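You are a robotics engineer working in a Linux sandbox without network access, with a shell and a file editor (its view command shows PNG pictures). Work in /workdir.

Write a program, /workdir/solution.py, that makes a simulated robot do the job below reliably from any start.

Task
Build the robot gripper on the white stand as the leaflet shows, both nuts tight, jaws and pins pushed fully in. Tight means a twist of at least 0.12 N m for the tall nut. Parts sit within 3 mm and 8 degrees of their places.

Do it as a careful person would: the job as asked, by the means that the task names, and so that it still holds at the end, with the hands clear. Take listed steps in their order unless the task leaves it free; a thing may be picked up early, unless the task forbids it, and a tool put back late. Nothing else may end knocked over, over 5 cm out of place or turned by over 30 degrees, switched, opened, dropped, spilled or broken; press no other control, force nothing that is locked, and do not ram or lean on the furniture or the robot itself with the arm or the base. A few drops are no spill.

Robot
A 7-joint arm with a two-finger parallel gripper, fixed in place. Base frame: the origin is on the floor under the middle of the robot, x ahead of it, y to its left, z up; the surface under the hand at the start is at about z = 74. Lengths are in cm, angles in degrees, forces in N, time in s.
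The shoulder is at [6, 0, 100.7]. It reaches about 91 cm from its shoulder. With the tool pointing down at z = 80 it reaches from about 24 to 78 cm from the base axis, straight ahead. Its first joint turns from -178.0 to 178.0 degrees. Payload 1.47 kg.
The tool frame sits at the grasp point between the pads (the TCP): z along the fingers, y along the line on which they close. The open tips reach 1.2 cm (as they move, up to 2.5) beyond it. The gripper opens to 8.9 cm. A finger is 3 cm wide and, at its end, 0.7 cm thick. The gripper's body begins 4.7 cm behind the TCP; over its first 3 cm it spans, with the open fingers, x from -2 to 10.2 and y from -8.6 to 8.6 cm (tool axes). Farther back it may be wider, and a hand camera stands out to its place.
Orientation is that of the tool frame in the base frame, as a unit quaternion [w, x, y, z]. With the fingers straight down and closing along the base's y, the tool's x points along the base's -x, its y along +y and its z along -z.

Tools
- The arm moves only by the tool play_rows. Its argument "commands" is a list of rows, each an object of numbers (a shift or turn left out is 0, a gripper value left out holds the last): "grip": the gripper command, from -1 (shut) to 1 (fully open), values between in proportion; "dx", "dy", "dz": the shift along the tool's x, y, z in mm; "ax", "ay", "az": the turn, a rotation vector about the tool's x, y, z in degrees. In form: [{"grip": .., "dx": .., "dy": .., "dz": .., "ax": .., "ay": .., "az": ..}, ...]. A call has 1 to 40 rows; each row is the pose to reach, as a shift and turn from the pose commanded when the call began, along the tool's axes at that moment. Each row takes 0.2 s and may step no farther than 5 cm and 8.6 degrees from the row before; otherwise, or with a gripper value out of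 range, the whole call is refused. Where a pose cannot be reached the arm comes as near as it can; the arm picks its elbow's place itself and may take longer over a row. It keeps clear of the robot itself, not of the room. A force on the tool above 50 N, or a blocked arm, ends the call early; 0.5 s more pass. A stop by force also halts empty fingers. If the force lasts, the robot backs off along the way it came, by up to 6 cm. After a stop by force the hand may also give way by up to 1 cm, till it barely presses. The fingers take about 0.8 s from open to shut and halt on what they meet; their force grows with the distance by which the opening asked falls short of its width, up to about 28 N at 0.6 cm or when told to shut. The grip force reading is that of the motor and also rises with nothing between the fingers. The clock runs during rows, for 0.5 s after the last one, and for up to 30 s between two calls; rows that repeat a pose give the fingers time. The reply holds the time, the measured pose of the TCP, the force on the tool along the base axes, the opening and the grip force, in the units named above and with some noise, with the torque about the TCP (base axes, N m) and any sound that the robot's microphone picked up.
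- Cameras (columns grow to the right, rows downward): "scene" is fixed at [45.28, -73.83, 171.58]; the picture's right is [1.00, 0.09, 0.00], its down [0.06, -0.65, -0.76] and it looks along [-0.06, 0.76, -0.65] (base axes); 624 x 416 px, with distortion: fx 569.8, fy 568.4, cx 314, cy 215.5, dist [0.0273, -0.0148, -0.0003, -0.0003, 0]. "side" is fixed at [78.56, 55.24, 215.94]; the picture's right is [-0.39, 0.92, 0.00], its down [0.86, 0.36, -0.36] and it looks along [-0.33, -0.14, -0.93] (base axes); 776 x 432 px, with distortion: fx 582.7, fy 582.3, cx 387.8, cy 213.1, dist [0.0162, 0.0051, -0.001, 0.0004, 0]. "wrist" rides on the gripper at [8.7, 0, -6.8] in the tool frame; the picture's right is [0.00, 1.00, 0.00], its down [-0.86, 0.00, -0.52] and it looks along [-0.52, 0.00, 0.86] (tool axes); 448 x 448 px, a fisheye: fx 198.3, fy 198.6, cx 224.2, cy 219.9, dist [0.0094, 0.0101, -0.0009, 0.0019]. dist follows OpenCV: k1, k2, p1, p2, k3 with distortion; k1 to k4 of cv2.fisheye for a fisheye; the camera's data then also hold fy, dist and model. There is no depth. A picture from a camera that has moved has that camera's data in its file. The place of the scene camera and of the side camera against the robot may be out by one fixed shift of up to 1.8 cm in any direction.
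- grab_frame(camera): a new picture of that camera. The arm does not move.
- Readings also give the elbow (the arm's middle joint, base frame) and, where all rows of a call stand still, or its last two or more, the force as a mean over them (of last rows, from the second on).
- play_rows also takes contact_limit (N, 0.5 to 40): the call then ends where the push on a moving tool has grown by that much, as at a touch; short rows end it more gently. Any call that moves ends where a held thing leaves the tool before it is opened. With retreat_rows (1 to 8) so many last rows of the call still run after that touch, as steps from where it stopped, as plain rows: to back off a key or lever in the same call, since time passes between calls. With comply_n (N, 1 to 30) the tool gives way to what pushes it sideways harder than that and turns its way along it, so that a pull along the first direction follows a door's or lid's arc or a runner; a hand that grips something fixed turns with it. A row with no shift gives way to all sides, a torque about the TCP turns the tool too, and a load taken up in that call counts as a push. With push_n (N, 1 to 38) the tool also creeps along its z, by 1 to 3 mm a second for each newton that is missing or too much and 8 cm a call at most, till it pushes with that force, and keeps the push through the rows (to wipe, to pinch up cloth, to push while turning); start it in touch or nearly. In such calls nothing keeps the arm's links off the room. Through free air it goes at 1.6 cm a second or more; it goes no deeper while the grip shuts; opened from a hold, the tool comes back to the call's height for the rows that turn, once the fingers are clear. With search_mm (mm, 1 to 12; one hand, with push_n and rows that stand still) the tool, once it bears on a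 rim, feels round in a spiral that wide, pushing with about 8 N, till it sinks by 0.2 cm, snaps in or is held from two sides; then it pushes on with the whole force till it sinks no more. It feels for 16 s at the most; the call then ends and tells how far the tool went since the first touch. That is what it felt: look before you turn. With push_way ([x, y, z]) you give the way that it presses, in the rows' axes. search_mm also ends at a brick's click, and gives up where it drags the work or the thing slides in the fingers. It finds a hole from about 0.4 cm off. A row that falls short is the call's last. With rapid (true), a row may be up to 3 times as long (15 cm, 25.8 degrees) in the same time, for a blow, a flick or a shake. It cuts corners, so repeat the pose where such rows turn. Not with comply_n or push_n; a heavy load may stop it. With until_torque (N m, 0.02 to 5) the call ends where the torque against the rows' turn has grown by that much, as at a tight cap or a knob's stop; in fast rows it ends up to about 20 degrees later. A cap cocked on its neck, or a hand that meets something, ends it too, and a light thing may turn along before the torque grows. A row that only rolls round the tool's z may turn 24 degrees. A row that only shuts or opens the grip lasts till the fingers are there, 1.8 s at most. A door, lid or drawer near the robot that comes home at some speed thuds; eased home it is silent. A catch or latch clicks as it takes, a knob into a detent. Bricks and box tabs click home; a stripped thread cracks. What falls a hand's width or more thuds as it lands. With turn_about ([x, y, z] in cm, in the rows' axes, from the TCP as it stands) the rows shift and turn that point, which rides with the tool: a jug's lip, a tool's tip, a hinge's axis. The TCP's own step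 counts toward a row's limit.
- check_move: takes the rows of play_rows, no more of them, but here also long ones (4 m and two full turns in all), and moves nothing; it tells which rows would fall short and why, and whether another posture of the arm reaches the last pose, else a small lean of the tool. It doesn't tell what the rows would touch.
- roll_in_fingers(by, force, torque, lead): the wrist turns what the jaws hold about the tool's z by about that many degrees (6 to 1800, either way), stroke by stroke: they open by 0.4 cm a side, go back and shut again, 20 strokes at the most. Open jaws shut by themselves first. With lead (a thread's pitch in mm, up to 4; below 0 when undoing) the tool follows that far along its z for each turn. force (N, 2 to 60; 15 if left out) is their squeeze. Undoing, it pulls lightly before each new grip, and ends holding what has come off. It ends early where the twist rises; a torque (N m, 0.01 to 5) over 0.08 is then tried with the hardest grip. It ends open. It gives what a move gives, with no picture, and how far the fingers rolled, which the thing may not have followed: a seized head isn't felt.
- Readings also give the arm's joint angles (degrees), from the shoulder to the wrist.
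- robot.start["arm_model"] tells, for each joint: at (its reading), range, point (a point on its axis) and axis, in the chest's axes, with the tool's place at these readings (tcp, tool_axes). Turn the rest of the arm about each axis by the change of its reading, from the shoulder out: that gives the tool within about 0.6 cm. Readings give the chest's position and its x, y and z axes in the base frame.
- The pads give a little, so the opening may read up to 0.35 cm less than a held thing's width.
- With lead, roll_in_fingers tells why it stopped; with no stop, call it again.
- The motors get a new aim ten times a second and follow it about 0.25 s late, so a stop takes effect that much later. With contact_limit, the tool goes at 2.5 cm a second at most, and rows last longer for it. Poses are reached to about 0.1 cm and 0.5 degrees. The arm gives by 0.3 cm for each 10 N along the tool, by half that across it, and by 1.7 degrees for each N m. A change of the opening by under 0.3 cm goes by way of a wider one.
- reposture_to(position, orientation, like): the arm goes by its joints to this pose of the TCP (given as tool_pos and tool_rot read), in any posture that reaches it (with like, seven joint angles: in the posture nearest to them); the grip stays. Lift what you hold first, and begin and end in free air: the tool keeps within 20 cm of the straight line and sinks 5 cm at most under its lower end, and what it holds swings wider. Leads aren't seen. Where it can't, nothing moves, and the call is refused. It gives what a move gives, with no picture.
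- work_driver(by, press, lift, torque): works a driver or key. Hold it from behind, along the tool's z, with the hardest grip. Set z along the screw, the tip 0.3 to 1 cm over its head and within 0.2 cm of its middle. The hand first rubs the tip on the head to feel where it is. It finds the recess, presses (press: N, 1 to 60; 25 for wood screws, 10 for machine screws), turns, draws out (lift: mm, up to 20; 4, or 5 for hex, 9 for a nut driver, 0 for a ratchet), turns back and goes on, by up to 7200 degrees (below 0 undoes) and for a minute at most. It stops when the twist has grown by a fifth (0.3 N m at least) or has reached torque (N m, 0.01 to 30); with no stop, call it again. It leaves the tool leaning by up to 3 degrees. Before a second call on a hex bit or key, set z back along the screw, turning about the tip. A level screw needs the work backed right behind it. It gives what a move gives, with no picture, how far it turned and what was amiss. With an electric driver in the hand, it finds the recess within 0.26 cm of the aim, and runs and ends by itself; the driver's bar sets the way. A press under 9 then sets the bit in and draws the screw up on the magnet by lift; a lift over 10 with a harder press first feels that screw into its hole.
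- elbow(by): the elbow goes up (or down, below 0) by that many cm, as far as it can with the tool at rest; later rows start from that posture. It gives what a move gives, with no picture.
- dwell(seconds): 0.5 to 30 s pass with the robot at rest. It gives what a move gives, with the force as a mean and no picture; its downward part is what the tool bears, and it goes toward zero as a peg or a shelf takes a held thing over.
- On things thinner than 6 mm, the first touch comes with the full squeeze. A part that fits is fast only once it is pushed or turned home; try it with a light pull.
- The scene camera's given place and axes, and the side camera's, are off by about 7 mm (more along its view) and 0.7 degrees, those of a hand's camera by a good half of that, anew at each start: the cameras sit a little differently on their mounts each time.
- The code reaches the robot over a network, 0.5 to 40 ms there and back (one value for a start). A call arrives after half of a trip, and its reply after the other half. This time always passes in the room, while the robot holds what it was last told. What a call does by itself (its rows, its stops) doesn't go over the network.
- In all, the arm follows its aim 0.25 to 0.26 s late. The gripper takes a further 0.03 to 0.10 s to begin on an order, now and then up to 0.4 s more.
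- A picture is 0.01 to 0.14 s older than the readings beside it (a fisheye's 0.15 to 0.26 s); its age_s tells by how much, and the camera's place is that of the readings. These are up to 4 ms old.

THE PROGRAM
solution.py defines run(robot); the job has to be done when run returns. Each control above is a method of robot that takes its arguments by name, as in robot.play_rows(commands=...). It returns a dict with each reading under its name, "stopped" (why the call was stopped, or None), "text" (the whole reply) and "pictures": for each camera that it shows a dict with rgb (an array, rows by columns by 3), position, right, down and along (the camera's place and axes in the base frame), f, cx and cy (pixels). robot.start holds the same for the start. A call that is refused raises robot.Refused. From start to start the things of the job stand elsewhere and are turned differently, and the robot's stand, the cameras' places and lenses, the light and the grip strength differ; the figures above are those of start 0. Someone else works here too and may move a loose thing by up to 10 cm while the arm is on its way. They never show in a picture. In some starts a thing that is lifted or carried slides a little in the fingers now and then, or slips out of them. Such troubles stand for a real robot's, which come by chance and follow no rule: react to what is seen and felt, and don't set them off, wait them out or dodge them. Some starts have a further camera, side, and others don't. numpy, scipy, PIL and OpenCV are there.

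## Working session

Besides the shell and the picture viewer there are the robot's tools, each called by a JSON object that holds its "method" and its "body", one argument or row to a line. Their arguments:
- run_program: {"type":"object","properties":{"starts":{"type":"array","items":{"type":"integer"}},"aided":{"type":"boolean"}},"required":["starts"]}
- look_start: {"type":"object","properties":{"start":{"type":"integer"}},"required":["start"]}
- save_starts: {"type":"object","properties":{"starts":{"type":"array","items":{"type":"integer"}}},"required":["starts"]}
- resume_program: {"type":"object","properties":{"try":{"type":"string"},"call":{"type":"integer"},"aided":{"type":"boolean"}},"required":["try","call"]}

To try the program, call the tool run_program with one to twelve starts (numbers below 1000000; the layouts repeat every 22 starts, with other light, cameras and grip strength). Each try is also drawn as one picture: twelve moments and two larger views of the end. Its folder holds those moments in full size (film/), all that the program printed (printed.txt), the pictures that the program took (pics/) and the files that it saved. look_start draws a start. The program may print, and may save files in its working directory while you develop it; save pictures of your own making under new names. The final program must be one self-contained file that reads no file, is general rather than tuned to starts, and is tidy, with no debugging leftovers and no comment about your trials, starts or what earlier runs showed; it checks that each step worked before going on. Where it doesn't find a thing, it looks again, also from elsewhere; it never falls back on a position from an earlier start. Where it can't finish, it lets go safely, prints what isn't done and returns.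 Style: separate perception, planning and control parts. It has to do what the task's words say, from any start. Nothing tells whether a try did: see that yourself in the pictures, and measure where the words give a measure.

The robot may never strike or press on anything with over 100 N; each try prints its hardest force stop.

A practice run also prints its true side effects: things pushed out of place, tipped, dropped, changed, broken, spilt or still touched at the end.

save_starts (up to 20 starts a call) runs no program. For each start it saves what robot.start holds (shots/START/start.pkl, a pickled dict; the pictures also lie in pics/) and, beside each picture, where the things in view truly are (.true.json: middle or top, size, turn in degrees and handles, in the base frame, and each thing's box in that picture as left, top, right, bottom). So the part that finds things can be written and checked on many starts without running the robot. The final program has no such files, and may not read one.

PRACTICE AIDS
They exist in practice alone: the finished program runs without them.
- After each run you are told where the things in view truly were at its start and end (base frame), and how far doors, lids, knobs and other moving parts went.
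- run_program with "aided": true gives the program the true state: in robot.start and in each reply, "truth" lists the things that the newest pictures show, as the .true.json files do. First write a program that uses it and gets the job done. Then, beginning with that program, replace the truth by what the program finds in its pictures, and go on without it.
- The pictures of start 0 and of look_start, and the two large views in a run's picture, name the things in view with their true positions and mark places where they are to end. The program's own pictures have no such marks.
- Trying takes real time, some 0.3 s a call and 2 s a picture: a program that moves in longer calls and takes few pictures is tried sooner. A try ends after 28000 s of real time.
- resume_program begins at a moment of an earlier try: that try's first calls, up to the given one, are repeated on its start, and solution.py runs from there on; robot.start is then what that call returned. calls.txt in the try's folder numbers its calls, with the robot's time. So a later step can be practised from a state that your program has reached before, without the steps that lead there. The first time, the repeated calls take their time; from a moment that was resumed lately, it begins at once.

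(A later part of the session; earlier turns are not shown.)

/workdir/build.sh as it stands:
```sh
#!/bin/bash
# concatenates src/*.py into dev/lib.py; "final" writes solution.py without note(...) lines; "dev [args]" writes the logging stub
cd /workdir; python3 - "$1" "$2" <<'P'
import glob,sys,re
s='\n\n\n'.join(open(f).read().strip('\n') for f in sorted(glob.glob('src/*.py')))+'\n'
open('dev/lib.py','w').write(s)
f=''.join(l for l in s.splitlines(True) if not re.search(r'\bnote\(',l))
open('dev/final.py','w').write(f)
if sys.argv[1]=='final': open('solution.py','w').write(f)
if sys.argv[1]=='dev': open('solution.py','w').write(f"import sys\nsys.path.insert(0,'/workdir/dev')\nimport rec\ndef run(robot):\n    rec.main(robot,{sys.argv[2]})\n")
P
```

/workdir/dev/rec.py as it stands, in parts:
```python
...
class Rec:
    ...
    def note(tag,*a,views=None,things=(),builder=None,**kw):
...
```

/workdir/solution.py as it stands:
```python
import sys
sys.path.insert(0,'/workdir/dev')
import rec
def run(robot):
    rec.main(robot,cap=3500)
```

```bash
cd /workdir/dev && cat sum.sh lg.sh && ./sum.sh 021 2>&1 | head -120
```

```text
#!/bin/bash
# sum.sh RUN: mishaps per start
for d in /workdir/runs/$1_start*; do echo -n "${d##*start}: "; awk '/ STEP /{st=$6} /MISHAP|CRASH|nocarry/{m=$0; sub(/.*MISHAP (the )?/,"",m); sub(/part has slipped.*/,"slip",m); sub(/is not where.*/,"gone",m); sub(/.*nocarry.*/,"nocarry",m); printf "[%s %s %s] ", st,$1,m}' $d/log.txt | cut -c1-600 | tr -d '\n'; tail -1 $d/log.txt | cut -d' ' -f3,5-; done
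#!/bin/bash
# lg.sh RUN START from to [exclude-regex]
awk -v a=$3 -v b=$4 '{n=substr($1,2)+0} n>=a&&n<=b' /workdir/runs/$1_start$2/log.txt | grep -v -E "^#[0-9]+ c[0-9]+ t[0-9]+ cpu[0-9]+ (${5:-held|lifted|before}) " | sed 's/ cpu[0-9]*//; s/ t[0-9]* / /; s/  */ /g; s/ c[0-9]* / /; s/\([ \[-]\)0\./\1./g; s/TRUE//; s/ None//g' | cut -c1-130
1021: t1695 END []
50: [8 #123 nocarry] t1844 END []
51: [-1 #22 pin has been moved] [-1 #25 pin gone] [3 #61 nocarry] t1759 END []
52: [12 #168 nocarry] t1728 END []
53: [10 #150 slip] [10 #157 slip] [15 #224 fingers met something on their way to the part] t1808 END []
54: [7 #86 nut gone] [14 #193 pin gone] [14 #200 pin gone] t1730 END []
55: t1717 END []
56: [5 #69 slip] [9 #135 slip] [14 #207 pin gone] t1864 END []
57: t1642 END []
58: [0 #28 slip] [9 #148 part has slid too far in the fingers] [9 #153 slip] [9 #160 nocarry] [10 #190 part does not sit in its place] [11 #225 nocarry] [12 #239 part has slid too far in the fingers] [14 #265 pin has been moved] [14 #268 pin gone] t2242 END []
59: [11 #160 nocarry] [16 #227 nocarry] [16 #232 nocarry] [16 #237 nocarry] t1906 END []
```

```bash
cd /workdir/dev && ./lg.sh 021 53 218 230; echo; ./lg.sh 021 58 182 200; echo; cat ../src/43_builder.py
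```

```text
#218 check .61 .86 .46 [.22 .03 3.55] [ .02 .03 -.07] tilt 12/94
#219 STEP 15 right pad 326
#220 locate pad .68 .93 1.65 120.45 [ .04 -.02 -.09] tilt 35/35
#221 plan pad False 3.87 2.00 9.68 45.00
#223 met .43 [.7, .2, -.2]
#224 MISHAP the fingers met something on their way to the part
#225 locate pad .65 .92 .03 .38 [ .01 -.02 -.09] tilt 35/35
#226 plan pad False 4.77 2.00 9.95 45.00
#228 shut 1.99 2.00 [ .06 .02 -.07] [-.8, .5, .3]
#229 locate pad .70 .94 .01 .75 [-.05 .04 -.06] tilt 0/0
#230 plan pad True .06 2.20 .00 .00

#182 search -4.84 [-.7, -.5, -1.6] 
#183 ready 2.21 [-2.2 2.29 -.86] tilt 145/9
#184 in False -.19 [-.4, 1.8, 2.6]
#185 push -1.99 [-.7, .0, 2.9]
#186 support jaw guide [ .02 -. . ] -.07 [-.07 .02 -.04] tilt 0/0
#187 slide right jaw .75 .56 [-.02 -.02 -.06] tilt 0/0
#188 check .21 -.53 .74 [.01 .16 2.57] [ 3.83 -3.76 -.19] tilt 0/2
#189 review finger .18 .48 1.00 [.13 .1 .02] tilt 90/90
#190 MISHAP the part does not sit in its place
#191 support jaw guide [ .01 -.03 -. ] -.01 [-.05 .04 -.04] tilt 0/0
#192 slide right jaw .75 .62 [-.02 -.01 -.06] tilt 0/0
#193 check .20 -.48 .74 [.01 .13 5.58] [ 3.86 -3.72 -.14] tilt 0/3
#194 review finger .19 .52 1.00 [.13 .1 .02] tilt 90/90
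#195 spot jaw .59 .42 [ .01 -.01 .01] tilt 119/118
#196 locate jaw .59 .25 .06 1.23 [-.04 .01 .04] tilt 119/118
#197 plan jaw False 1.25 2.20 2.13 30.00
#199 shut 2.19 2.20 [-. -.01 .08] [-.3, .0, .3]
#200 locate jaw .63 .37 .02 .48 [-.01 .05 -.05] tilt 90/90

ATTEMPTS = 14
FULLY_IN, CLEARLY_OUT = 0.23, 0.38
SNUG_TWIST, TIGHT_TWIST, MOST_TWIST = 0.10, 0.125, 0.18


class Builder:
    """Carries out the leaflet's steps, and checks each one by touch and by sight."""

    def __init__(self, arm, kinematics, scene):
        self.arm, self.kinematics, self.scene = arm, kinematics, scene
        self.planner = Planner(kinematics, scene)
        self.hand = Hand(arm, kinematics, scene)
        self.eyes = Eyes(self.hand)
        self.tight = {}           # for each fitted nut, whether it has stood the twist

    def attempt(self, title, action, *arguments):
        """Repeats an action till it reports success, and tidies up after each mishap."""
        for _ in range(ATTEMPTS):
            try:
                self.free_hand()
                if action(*arguments):
                    return True
            except (Mishap, ValueError, self.arm.robot.Refused) as mishap:
                print(f"{title}: {mishap}")
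                note("MISHAP", str(mishap))
        return False

    def free_hand(self):
        """Puts down whatever is still in the hand."""
        hand = self.hand
        if hand.held:
            hand.check_hold()
        if hand.held:
            hold = self.planner.put_back(hand.held, self.arm.pose, hand.in_hand, hand.width)
            hand.set_down(hold or hand.origin)

    def take(self, part, hold):
        self.hand.hover(hold)
        self.eyes.confirm(part)
        self.hand.grasp(part, hold)

    def shift_aside(self, part, transfer):
        """Brings a part to a spot on the table, if that is still free."""
        spot = apply(transfer.leave.part, part.kind.solid.middle)
        if self.eyes.review(self.eyes.look_at(spot, count=2, distance=22), spot):
            raise Mishap("something on the table has been moved")
        self.take(part, transfer.take)
        self.hand.set_down(transfer.leave)

    def clear_stand(self, part):
        """Takes a part away from the stand's side while that is still easy."""
        if part.pose is not None and self.planner.will_be_walled_in(part):
            self.eyes.locate(part)
            if transfer := self.planner.set_aside(part):
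                note("plan", part.kind.name, "walled", transfer.cost, transfer.take.width)
                self.shift_aside(part, transfer)
        return True

    def work_on(self, step):
        """Makes one move toward a step. Returns whether the step is done."""
        scene, part = self.scene, self.planner.part_for(step)
        if step.is_near(part, scene):
            self.eyes.inspect(step, part)
            if not step.screwed and self.accept(step, part):
                return True
        if part.pose is None or not step.has_begun(part, scene):
            self.eyes.locate(part)
        move = self.planner.next_move(step, part)
        if move and move.part is not part:
            self.eyes.locate(move.part)
            move = self.planner.next_move(step, part)
        if not move:
            raise Mishap(f"the hand has no room at the {part.kind.name}")
        note("plan", move.part.kind.name, move.final, move.transfer.cost, move.transfer.take.width, angle_between(move.transfer.take.tool[:3, 2], -Z), angle_between(move.transfer.leave.tool[:3, 2], -Z))
        if not move.final:
            self.shift_aside(move.part, move.transfer)
            return False
        self.fit(step, part, move.transfer)
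        self.eyes.inspect(step, part)
        if not self.accept(step, part):
            raise Mishap("the part does not sit in its place")
        return True

    def fit(self, step, part, transfer):
        """Takes a part, puts it in its place and lets go."""
        hand, hold = self.hand, transfer.leave
        begun = step.has_begun(part, self.scene)
        self.take(part, transfer.take)
        if not begun:
            hand.carry_to(shift(step.stand_off(self.scene)) @ hand.aim(hold))
            self.eyes.follow_held()
        self.scene.reserved[step.title] = part.kind.solid, step.seat_in(self.scene)
        for spiral in (3, 5):
            if self.insert(step, hand.aim(hold), spiral, 0.15 if begun else 0.35):
                break
            self.eyes.follow_held()
        else:
            raise Mishap("the part does not go in")
        if step.screwed:
            self.screw_down(step, hold)
        hand.release(hold.opening)

    def insert(self, step, goal, spiral, tolerance):
        """Guides the held part in, feeling for the way in a spiral where it catches, and pushes it
        home. If that fails, draws it back and returns False."""
        arm, way = self.arm, step.way_in(self.scene)

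        def remaining():
            return (goal - arm.measured)[:3, 3] @ way

        def on_track():
            beside = np.linalg.norm(np.cross((goal - arm.measured)[:3, 3], way))
            return beside < 0.9 and remaining() > -0.7 - step.drop

        stages = (step.travel + 0.6, 0.5), (step.travel - 0.4, 0.15), (-0.2 if step.push else 0, 0.4)
        for short, pace in stages:
            if short < remaining() and arm.move(shift(-short * way) @ goal, step=pace, contact_limit=5):
                break
        note("in", arm.reading["stopped"] is not None, remaining(), arm.reading["ft_force"])
        before = np.inf
        while tolerance < remaining() < before - 0.25 and on_track():
            before = remaining()
            arm.press(way, 8 if before > 0.6 else max(step.push, 8))
            note("press", remaining(), arm.reading["ft_force"], arm.reading.get("heard"))
            if remaining() > max(tolerance, before - 0.3):
                arm.press(way, max(step.push, 8), search_mm=spiral)
                note("search", remaining(), arm.reading["ft_force"], arm.reading.get("heard"), (arm.reading["stopped"] or "")[17:50])
        if not on_track() or remaining() > min(0.65 * step.travel, 1.0):
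            self.hand.go(shift((remaining() - step.travel - 0.6) * way) @ arm.pose, step=0.5)
            self.hand.go(shift((step.travel + 0.6) * way + step.stand_off(self.scene)) @ arm.pose, step=0.5)
            return False
        if step.push:
            arm.press(way, step.push)
            note("push", remaining(), arm.reading["ft_force"], arm.reading.get("heard"))
        return True

    def screw_down(self, step, hold):
        """Turns the nut down by its head, with the fingertips clear of the guide, tightens it and
        tests whether it stands the twist that is asked for."""
        arm, hand = self.arm, self.hand
        nut, seat = hand.held, step.seat_in(self.scene)
        height = np.clip((arm.measured @ hand.in_hand - seat)[2, 3], 0, step.drop)
        nut.pose, hand.held = shift(height * Z) @ seat, None
        arm.set_gap(hold.opening)
        head = seat[:3, 3] + (1.8 + tip_reach(hold.width)) * Z
        hand.go(shift(head + height * Z - arm.pose[:3, 3]) @ arm.pose)
        for _ in range(5):
            resists = arm.roll(by=1800, force=28, torque=SNUG_TWIST, lead=1.0)
            note("roll", arm.reading["fingers rolled"], arm.reading["stopped"], arm.measured[:3, 3] - head)
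            hand.go(raised(arm.pose, head[2]))
            if resists:
                break
        else:
            hand.release(hold.opening)
            raise Mishap("the nut does not come down")
        for _ in range(6):
            self.stroke(head, hold.opening, MOST_TWIST)
        self.tight[step.title] = any(self.stroke(head, hold.opening, TIGHT_TWIST) for _ in range(12))

    def stroke(self, head, opening, twist):
        """Turns a nut on slowly with the hardest grip. Returns whether a twist was reached."""
        arm = self.arm
        stroke = turn(45 * Z)
        begin = shift(head - 0.2 * Z - arm.pose[:3, 3]) @ arm.pose
        self.hand.go(begin @ inverse(stroke) if arm.joints[6] > 0 else begin)
        arm.set_gap(0)
        reached = arm.follow(line(arm.pose, arm.pose @ stroke, 1.0, 3.0), until_torque=twist)
        note("stroke", twist, reached, (arm.reading["stopped"] or "")[:18], np.array(arm.reading["torque"]) @ arm.pose[:3, 2], arm.reading["ft_force"], arm.reading["grip_force"], arm.gap)
        arm.set_gap(opening)
        return reached

    def accept(self, step, part):
        """Counts a step as done if its part has been seen in its place."""
        if part.pose is None or not step.is_seated(part, self.scene):
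            return False
        part.pose = step.squared(part.pose, self.scene)
        self.scene.fitted[step.title] = part
        return True

    def stands_out(self, step, allowed=CLEARLY_OUT):
        """Whether a fitted jaw or pin is not fully in."""
        part = self.scene.fitted.get(step.title)
        return bool(step.tail and part and step.misfit(part, self.scene)[0] > allowed)

    def push_home(self, step):
        """Pushes a fitted jaw or pin with the shut fingers. Returns whether it is felt, or else
        seen, to be at its stop."""
        arm, scene, part = self.arm, self.scene, self.scene.fitted[step.title]
        touch, way = step.pushing_pose(self.kinematics, scene), step.way_in(scene)
        short = step.misfit(part, scene)[0]
        self.hand.fly_to(shift(-(max(short, 0) + 1.0) * way) @ touch, gap=0)
        arm.move(shift(0.5 * way) @ touch, step=0.15, contact_limit=4)
        arm.press(way, 12)
        depth = (arm.measured - touch)[:3, 3] @ way
        note("home", step.title, depth, arm.reading["ft_force"])
        self.hand.go(shift(-1.0 * way) @ arm.pose, step=0.5)
        if 0.03 < depth < 0.5:
            step.slide(scene, short)
        else:
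            self.eyes.follow_fitted(self.eyes.look_at(part.middle, slant=step.slant))
        return not self.stands_out(step, FULLY_IN)

    def undone(self):
        return [step for step in STEPS if step.title not in self.scene.fitted or self.stands_out(step)]

    def build(self):
        """Goes through the steps in their order, and stops at one that cannot be done."""
        note("STEP", -1, "surveyed")
        for part in self.scene.loose():
            self.attempt("clearing the stand", self.clear_stand, part)
        for _ in range(2 * len(STEPS)):
            step = self.undone()[0]
            note("STEP", STEPS.index(step), step.title)
            if not self.attempt(step.title, self.push_home if self.stands_out(step) else self.work_on, step):
                return
            if not self.undone():
                note("STEP", 17, "home")
                for step in reversed(STEPS):
                    if step.tail:
                        self.attempt(step.title, self.push_home, step)
                self.attempt("last look", self.eyes.audit)
            if not self.undone():
                return

    def stand_clear(self):
        self.hand.fly_to(waiting_pose(self.scene.stand), OPEN_GAP)
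        return True


def run(robot):
    stand, _ = find_stand_roughly([View(picture) for picture in robot.start["pictures"].values()])
    scene = Scene(stand, stand @ shift(0, 18, TABLE_IN_STAND))
    builder = Builder(Arm(robot), Kinematics(robot.start), scene)
    note("BUILDER", builder=builder)
    try:
        if builder.attempt("survey", builder.eyes.survey):
            builder.build()
    finally:
        builder.attempt("standing clear", builder.stand_clear)
        undone = [step.title for step in builder.undone()]
        undone += [f"tightening the {title}" for title, tight in builder.tight.items() if not tight]
        print("Not done: " + ", ".join(undone) if undone else "The gripper is built.")
```

```bash
cd /workdir && cat src/40_arm.py src/41_hand.py
```

```text
# ======================================================================================
# Control
# ======================================================================================

GAPS = (0.0, 0.82, 2.19, 4.48, 6.7, 8.9)
GRIP_COMMANDS = (-1.0, -0.8, -0.5, 0.0, 0.5, 1.0)
MOST_ROWS = 24
ROW_TURN = 7.0


class Mishap(Exception):
    """Something did not go as planned; the step can be tried again."""


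def pose_in(reading):
    w, x, y, z = reading["tool_rot"]
    return shift(reading["tool_pos"]) @ turn(Rotation.from_quat([x, y, z, w]).as_rotvec(degrees=True))


class Arm:
    """The robot's controls in terms of poses in the base frame."""

    def __init__(self, robot):
        self.robot, self.reading = robot, robot.start
        self.pose = pose_in(robot.start)       # as last commanded
        self.camera_error = np.eye(4)
        self.grey = None
        self.felt_slip = False

    @property
    def measured(self):
        return pose_in(self.reading)

    @property
    def joints(self):
        return np.array(self.reading["joint angles"])

    @property
    def gap(self):
        return self.reading["finger_gap"]

    def command(self, control, **arguments):
        """Calls one of the robot's controls. Returns why it was stopped, if it was."""
        self.reading = control(**arguments)
        if "left the tool" in (self.reading["stopped"] or ""):
            self.pose, self.felt_slip = self.measured, True
            raise Mishap("the part has slipped out of the fingers")
        return self.reading["stopped"]

    def play(self, poses, gap=None, **options):
        """Runs through poses in one call. Returns whether it was stopped on the way."""
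        rows = []
        for pose in inverse(self.pose) @ poses:
            values = np.r_[10 * pose[:3, 3], rotation_vector(pose)].tolist()
            rows.append(dict(zip(("dx", "dy", "dz", "ax", "ay", "az"), values)))
        if gap is not None:
            rows[0]["grip"] = float(np.interp(gap, GAPS, GRIP_COMMANDS))
        stopped = self.command(self.robot.play_rows, commands=rows, **options)
        way = np.vstack([self.pose[None], line(self.pose, poses[-1], 0.01, 0.1)])
        distances, angles = separation(self.measured, way)
        nearest = (distances + 0.05 * angles).argmin() if stopped else -1
        gave_way = ("push_n" in options or "now the measured" in (stopped or "")
                    or distances[nearest] > 0.4 or angles[nearest] > 3)
        self.pose = self.measured if gave_way else way[nearest]
        return bool(stopped)

    def follow(self, poses, **options):
        """Runs through any number of poses. Returns whether it was stopped."""
        return any(self.play(np.array(poses[first:first + MOST_ROWS]), **options)
                   for first in range(0, len(poses), MOST_ROWS))

    def move(self, target, step=3.0, **options):
        """Goes straight to a pose. Returns whether it was stopped."""
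        return self.follow(line(self.pose, target, step, ROW_TURN), **options)

    def is_at(self, pose):
        distance, angle = separation(self.measured, pose)
        return distance < 0.5 and angle < 3

    def set_gap(self, gap):
        self.play(self.pose[None], gap)

    def press(self, way, force, rows=5, **options):
        """Creeps along a direction till it pushes with a force."""
        self.play(np.array([self.pose] * rows), push_n=force,
                  push_way=(way @ self.pose[:3, :3]).tolist(), **options)

    def swing_to(self, target, joints):
        """Goes by the joints to a pose, with the elbow on top or, if the robot's own body is in
        the way of that, to either side. Returns whether the robot found a way."""
        x, y, z, w = Rotation.from_matrix(target[:3, :3]).as_quat()
        for aside in (0, 30, 55, 80, -30, -55):
            like = joints + aside * np.sign(joints[0]) * np.array([-1, 0, 1, 0, 0, 0, 0])
            try:
                stopped = self.command(self.robot.reposture_to, position=target[:3, 3].tolist(),
                                       orientation=[w, x, y, z], like=like.tolist())
            except self.robot.Refused:
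                continue
            self.pose = self.measured if stopped else target
            if stopped:
                raise Mishap(stopped)
            return True
        return False

    def roll(self, **options):
        """Turns what is between the fingers, stroke by stroke. Returns whether the twist rose."""
        stopped = self.command(self.robot.roll_in_fingers, **options)
        self.pose = self.measured
        return bool(stopped)

    def rest(self, seconds):
        self.command(self.robot.dwell, seconds=seconds)

    def picture(self):
        """A view from the hand's camera, once the arm has come to rest."""
        self.rest(0.5)
        view = View(self.robot.grab_frame(camera="wrist")["pictures"]["wrist"])
        view.ride_on_hand(self.reading["tool_pos"], self.gap, self.camera_error)
        view.grey = self.grey
        return view
class Hand:
    """Moves the hand among the things on the table, and takes and leaves parts."""

    def __init__(self, arm, kinematics, scene):
        self.arm, self.kinematics, self.scene = arm, kinematics, scene
        self.held = None          # the part between the fingers
        self.in_hand = None       # its pose in the tool frame
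        self.width = None         # the opening at which it is held
        self.origin = None        # the hold with which it was taken

    def go(self, target, **options):
        if self.arm.move(target, **options):
            raise Mishap(self.arm.reading["stopped"])

    def fly_to(self, target, gap=None, detour=True):
        """Goes up, over and down to a pose; a new opening is set before the way down."""
        arm, obstacles = self.arm, Obstacles(self.scene)
        points = self._points(arm.gap, arm.gap if gap is None else gap)
        height = flight_height(self.kinematics, obstacles, arm.pose, target, points)
        if height is None:
            if not detour:
                raise Mishap("there is no free way for the arm")
            self.fly_to(waiting_pose(self.scene.stand), detour=False)
            self.fly_to(target, gap, detour=False)
            return
        for height in height + np.array([0, 2, 5, 9]):
            joints, strain = self.kinematics.postures(raised(target, height))
            if np.isinf(strain):
                break
            over, posture = raised(target, height), joints
            if arm.pose[2, 3] < height - 0.1:
                self.go(raised(arm.pose, height))
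            if joint_path_is_free(self.kinematics, obstacles, arm.joints, posture, points):
                break
        self._swing(over, posture)
        if gap is not None and abs(gap - arm.gap) > 0.1:
            arm.set_gap(gap)
        if over[2, 3] > target[2, 3] + 0.01:
            self.go(target)

    def carry_to(self, target):
        """Brings the held part to a pose slowly and low, so that it cannot fall far."""
        arm = self.arm
        lifted = shift(CARRY_MARGIN * Z) @ arm.pose
        path = carrying_path(self.kinematics, self.scene, lifted, target, self._points(arm.gap))
        rows = list(line(arm.pose, lifted, 0.7, ROW_TURN))
        for pose in () if path is None else path:
            rows.extend(line(rows[-1], pose, 2.0, ROW_TURN))
        if arm.follow(rows):
            raise Mishap(arm.reading["stopped"])
        if path is not None and arm.is_at(path[-1]):
            self.go(target, step=1.5)
        else:
            note("nocarry", path is None, arm.joints)
            self.fly_to(target)

    def _points(self, *gaps):
        """Points of the hand at some openings, and of what it holds, in the tool frame."""
        points = [hand_points(gap, 3.0) for gap in set(map(round, gaps))]
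        if self.held:
            points.append(apply(self.in_hand, self.held.kind.solid.points[:100]))
        return np.vstack(points)

    def _swing(self, target, posture):
        arm, kinematics = self.arm, self.kinematics
        stops = joint_stops(kinematics, arm.joints, posture, 6 if self.held else np.inf)
        for pose, joints in zip([*kinematics.tool_poses(np.array(stops))[:-1], target], stops):
            if not arm.swing_to(pose, joints):
                note("straight", self.arm.joints, joints)
                rows = [arm.pose]
                for between in (*kinematics.tool_poses(np.linspace(arm.joints, joints, 6)[1:-1]), pose):
                    rows.extend(line(rows[-1], between, 3.0, ROW_TURN))
                if arm.follow(rows):
                    raise Mishap(arm.reading["stopped"])
        if np.linalg.norm(arm.reading["ft_force"]) > 10:
            self.go(shift(5 * Z) @ arm.pose)
        if not arm.is_at(target):
            raise Mishap("the arm does not reach its aim")

    def hover(self, hold):
        self.fly_to(hold.tool @ shift(-BACK_OFF * Z), hold.opening)

    def grasp(self, part, hold):
        """Comes along the fingers to a part and shuts them on it. At a thin part they go a little
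        deeper, so that they brush along what it lies on."""
        arm = self.arm
        part.misses += (hold.tool,)
        thin = part.kind.solid.high[2] < 0.3
        arm.move(hold.tool @ shift(0.2 * thin * Z), step=0.5, contact_limit=5)
        if separation(arm.pose, hold.tool)[0] > 0.25:
            note("met", separation(arm.pose, hold.tool)[0], arm.reading["ft_force"])
            self.go(hold.tool @ shift(-BACK_OFF * Z))
            raise Mishap("the fingers met something on their way to the part")
        arm.set_gap(0)
        note("shut", arm.gap, hold.width, (inverse(hold.tool) @ arm.measured)[:3, 3], arm.reading["ft_force"])
        if not -0.45 < arm.gap - hold.width < 0.15:
            self.release(hold.opening)
            raise Mishap("the fingers did not close on the part")
        self.held, self.width, self.origin = part, arm.gap, hold
        self.in_hand = inverse(hold.tool) @ hold.part
        self.in_hand[[0, 2], 3] = (inverse(arm.measured) @ hold.part)[[0, 2], 3]
        part.misses, part.doubts, arm.felt_slip = (), 0, False
        part.lose()

    def check_hold(self):
        """Feels whether the part is still between the fingers; if not, it counts as missing."""
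        arm = self.arm
        arm.rest(1.0)
        if arm.felt_slip or arm.gap < 0.15:
            self.held.pose = arm.measured @ self.in_hand
            self.held.lose()
            self.held = None
            if arm.gap > 0.15:
                arm.set_gap(arm.gap + 0.6)

    def release(self, opening):
        """Lets go and draws back along the fingers."""
        if self.held:
            self.held.pose, self.held = self.arm.measured @ self.in_hand, None
        if abs(opening - self.arm.gap) > 0.1:
            self.arm.set_gap(opening)
        self.go(self.arm.pose @ shift(-BACK_OFF * Z), step=1.2)

    def aim(self, hold):
        """The pose of the tool that brings the held part to where a hold has it."""
        return hold.part @ inverse(self.in_hand)

    def set_down(self, hold):
        """Carries the held part to a place on the table and leaves it there at the first touch."""
        part = self.held
        self.carry_to(shift(CARRY_MARGIN * Z) @ self.aim(hold))
        self.arm.move(shift(-0.3 * Z) @ self.aim(hold), step=0.25, contact_limit=2.5)
        self.release(hold.opening)
        part.pose = settled(part.kind, part.pose, self.scene)
```

```bash
cd /workdir && ./build.sh final && cp solution.py dev/final_v2.py && python3 - <<'P'
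import ast,re
s=open('solution.py').read()
t=ast.parse(s)
defs=[n.name for n in ast.walk(t) if isinstance(n,(ast.FunctionDef,ast.ClassDef))]
for d in defs:
    if len(re.findall(r'\b'+d+r'\b',s))<2 and not d.startswith('__'): print('unused',d)
consts=re.findall(r'\b([A-Z][A-Z_]{2,})\b',s)
for c in set(consts):
    if consts.count(c)<2: print('const',c)
print(len(s.splitlines()), max(map(len,s.splitlines())), 'note(' in s, re.findall(r'open\(|pickle|truth|np\.load|imwrite',s))
print([l for l in s.splitlines() if 'print(' in l])
P
python3 -c "import solution"
```

```text
const MORPH_CLOSE
const INTER_LINEAR
const BORDER_CONSTANT
const BORDER_REPLICATE
2669 113 False ['open(', 'open(', 'open(']
['                print(f"{title}: {mishap}")', '        print("Not done: " + ", ".join(undone) if undone else "The gripper is built.")']
```

```bash
cd /workdir && grep -n 'open(' solution.py
```

```text
1639:    def is_open(self):
1956:        for poses in self._free_poses(part, part.middle, rests) if source.is_open() else ():
1989:        return next((transfer for transfer in islice(transfers, 18 if seat.is_open() else 0)
```

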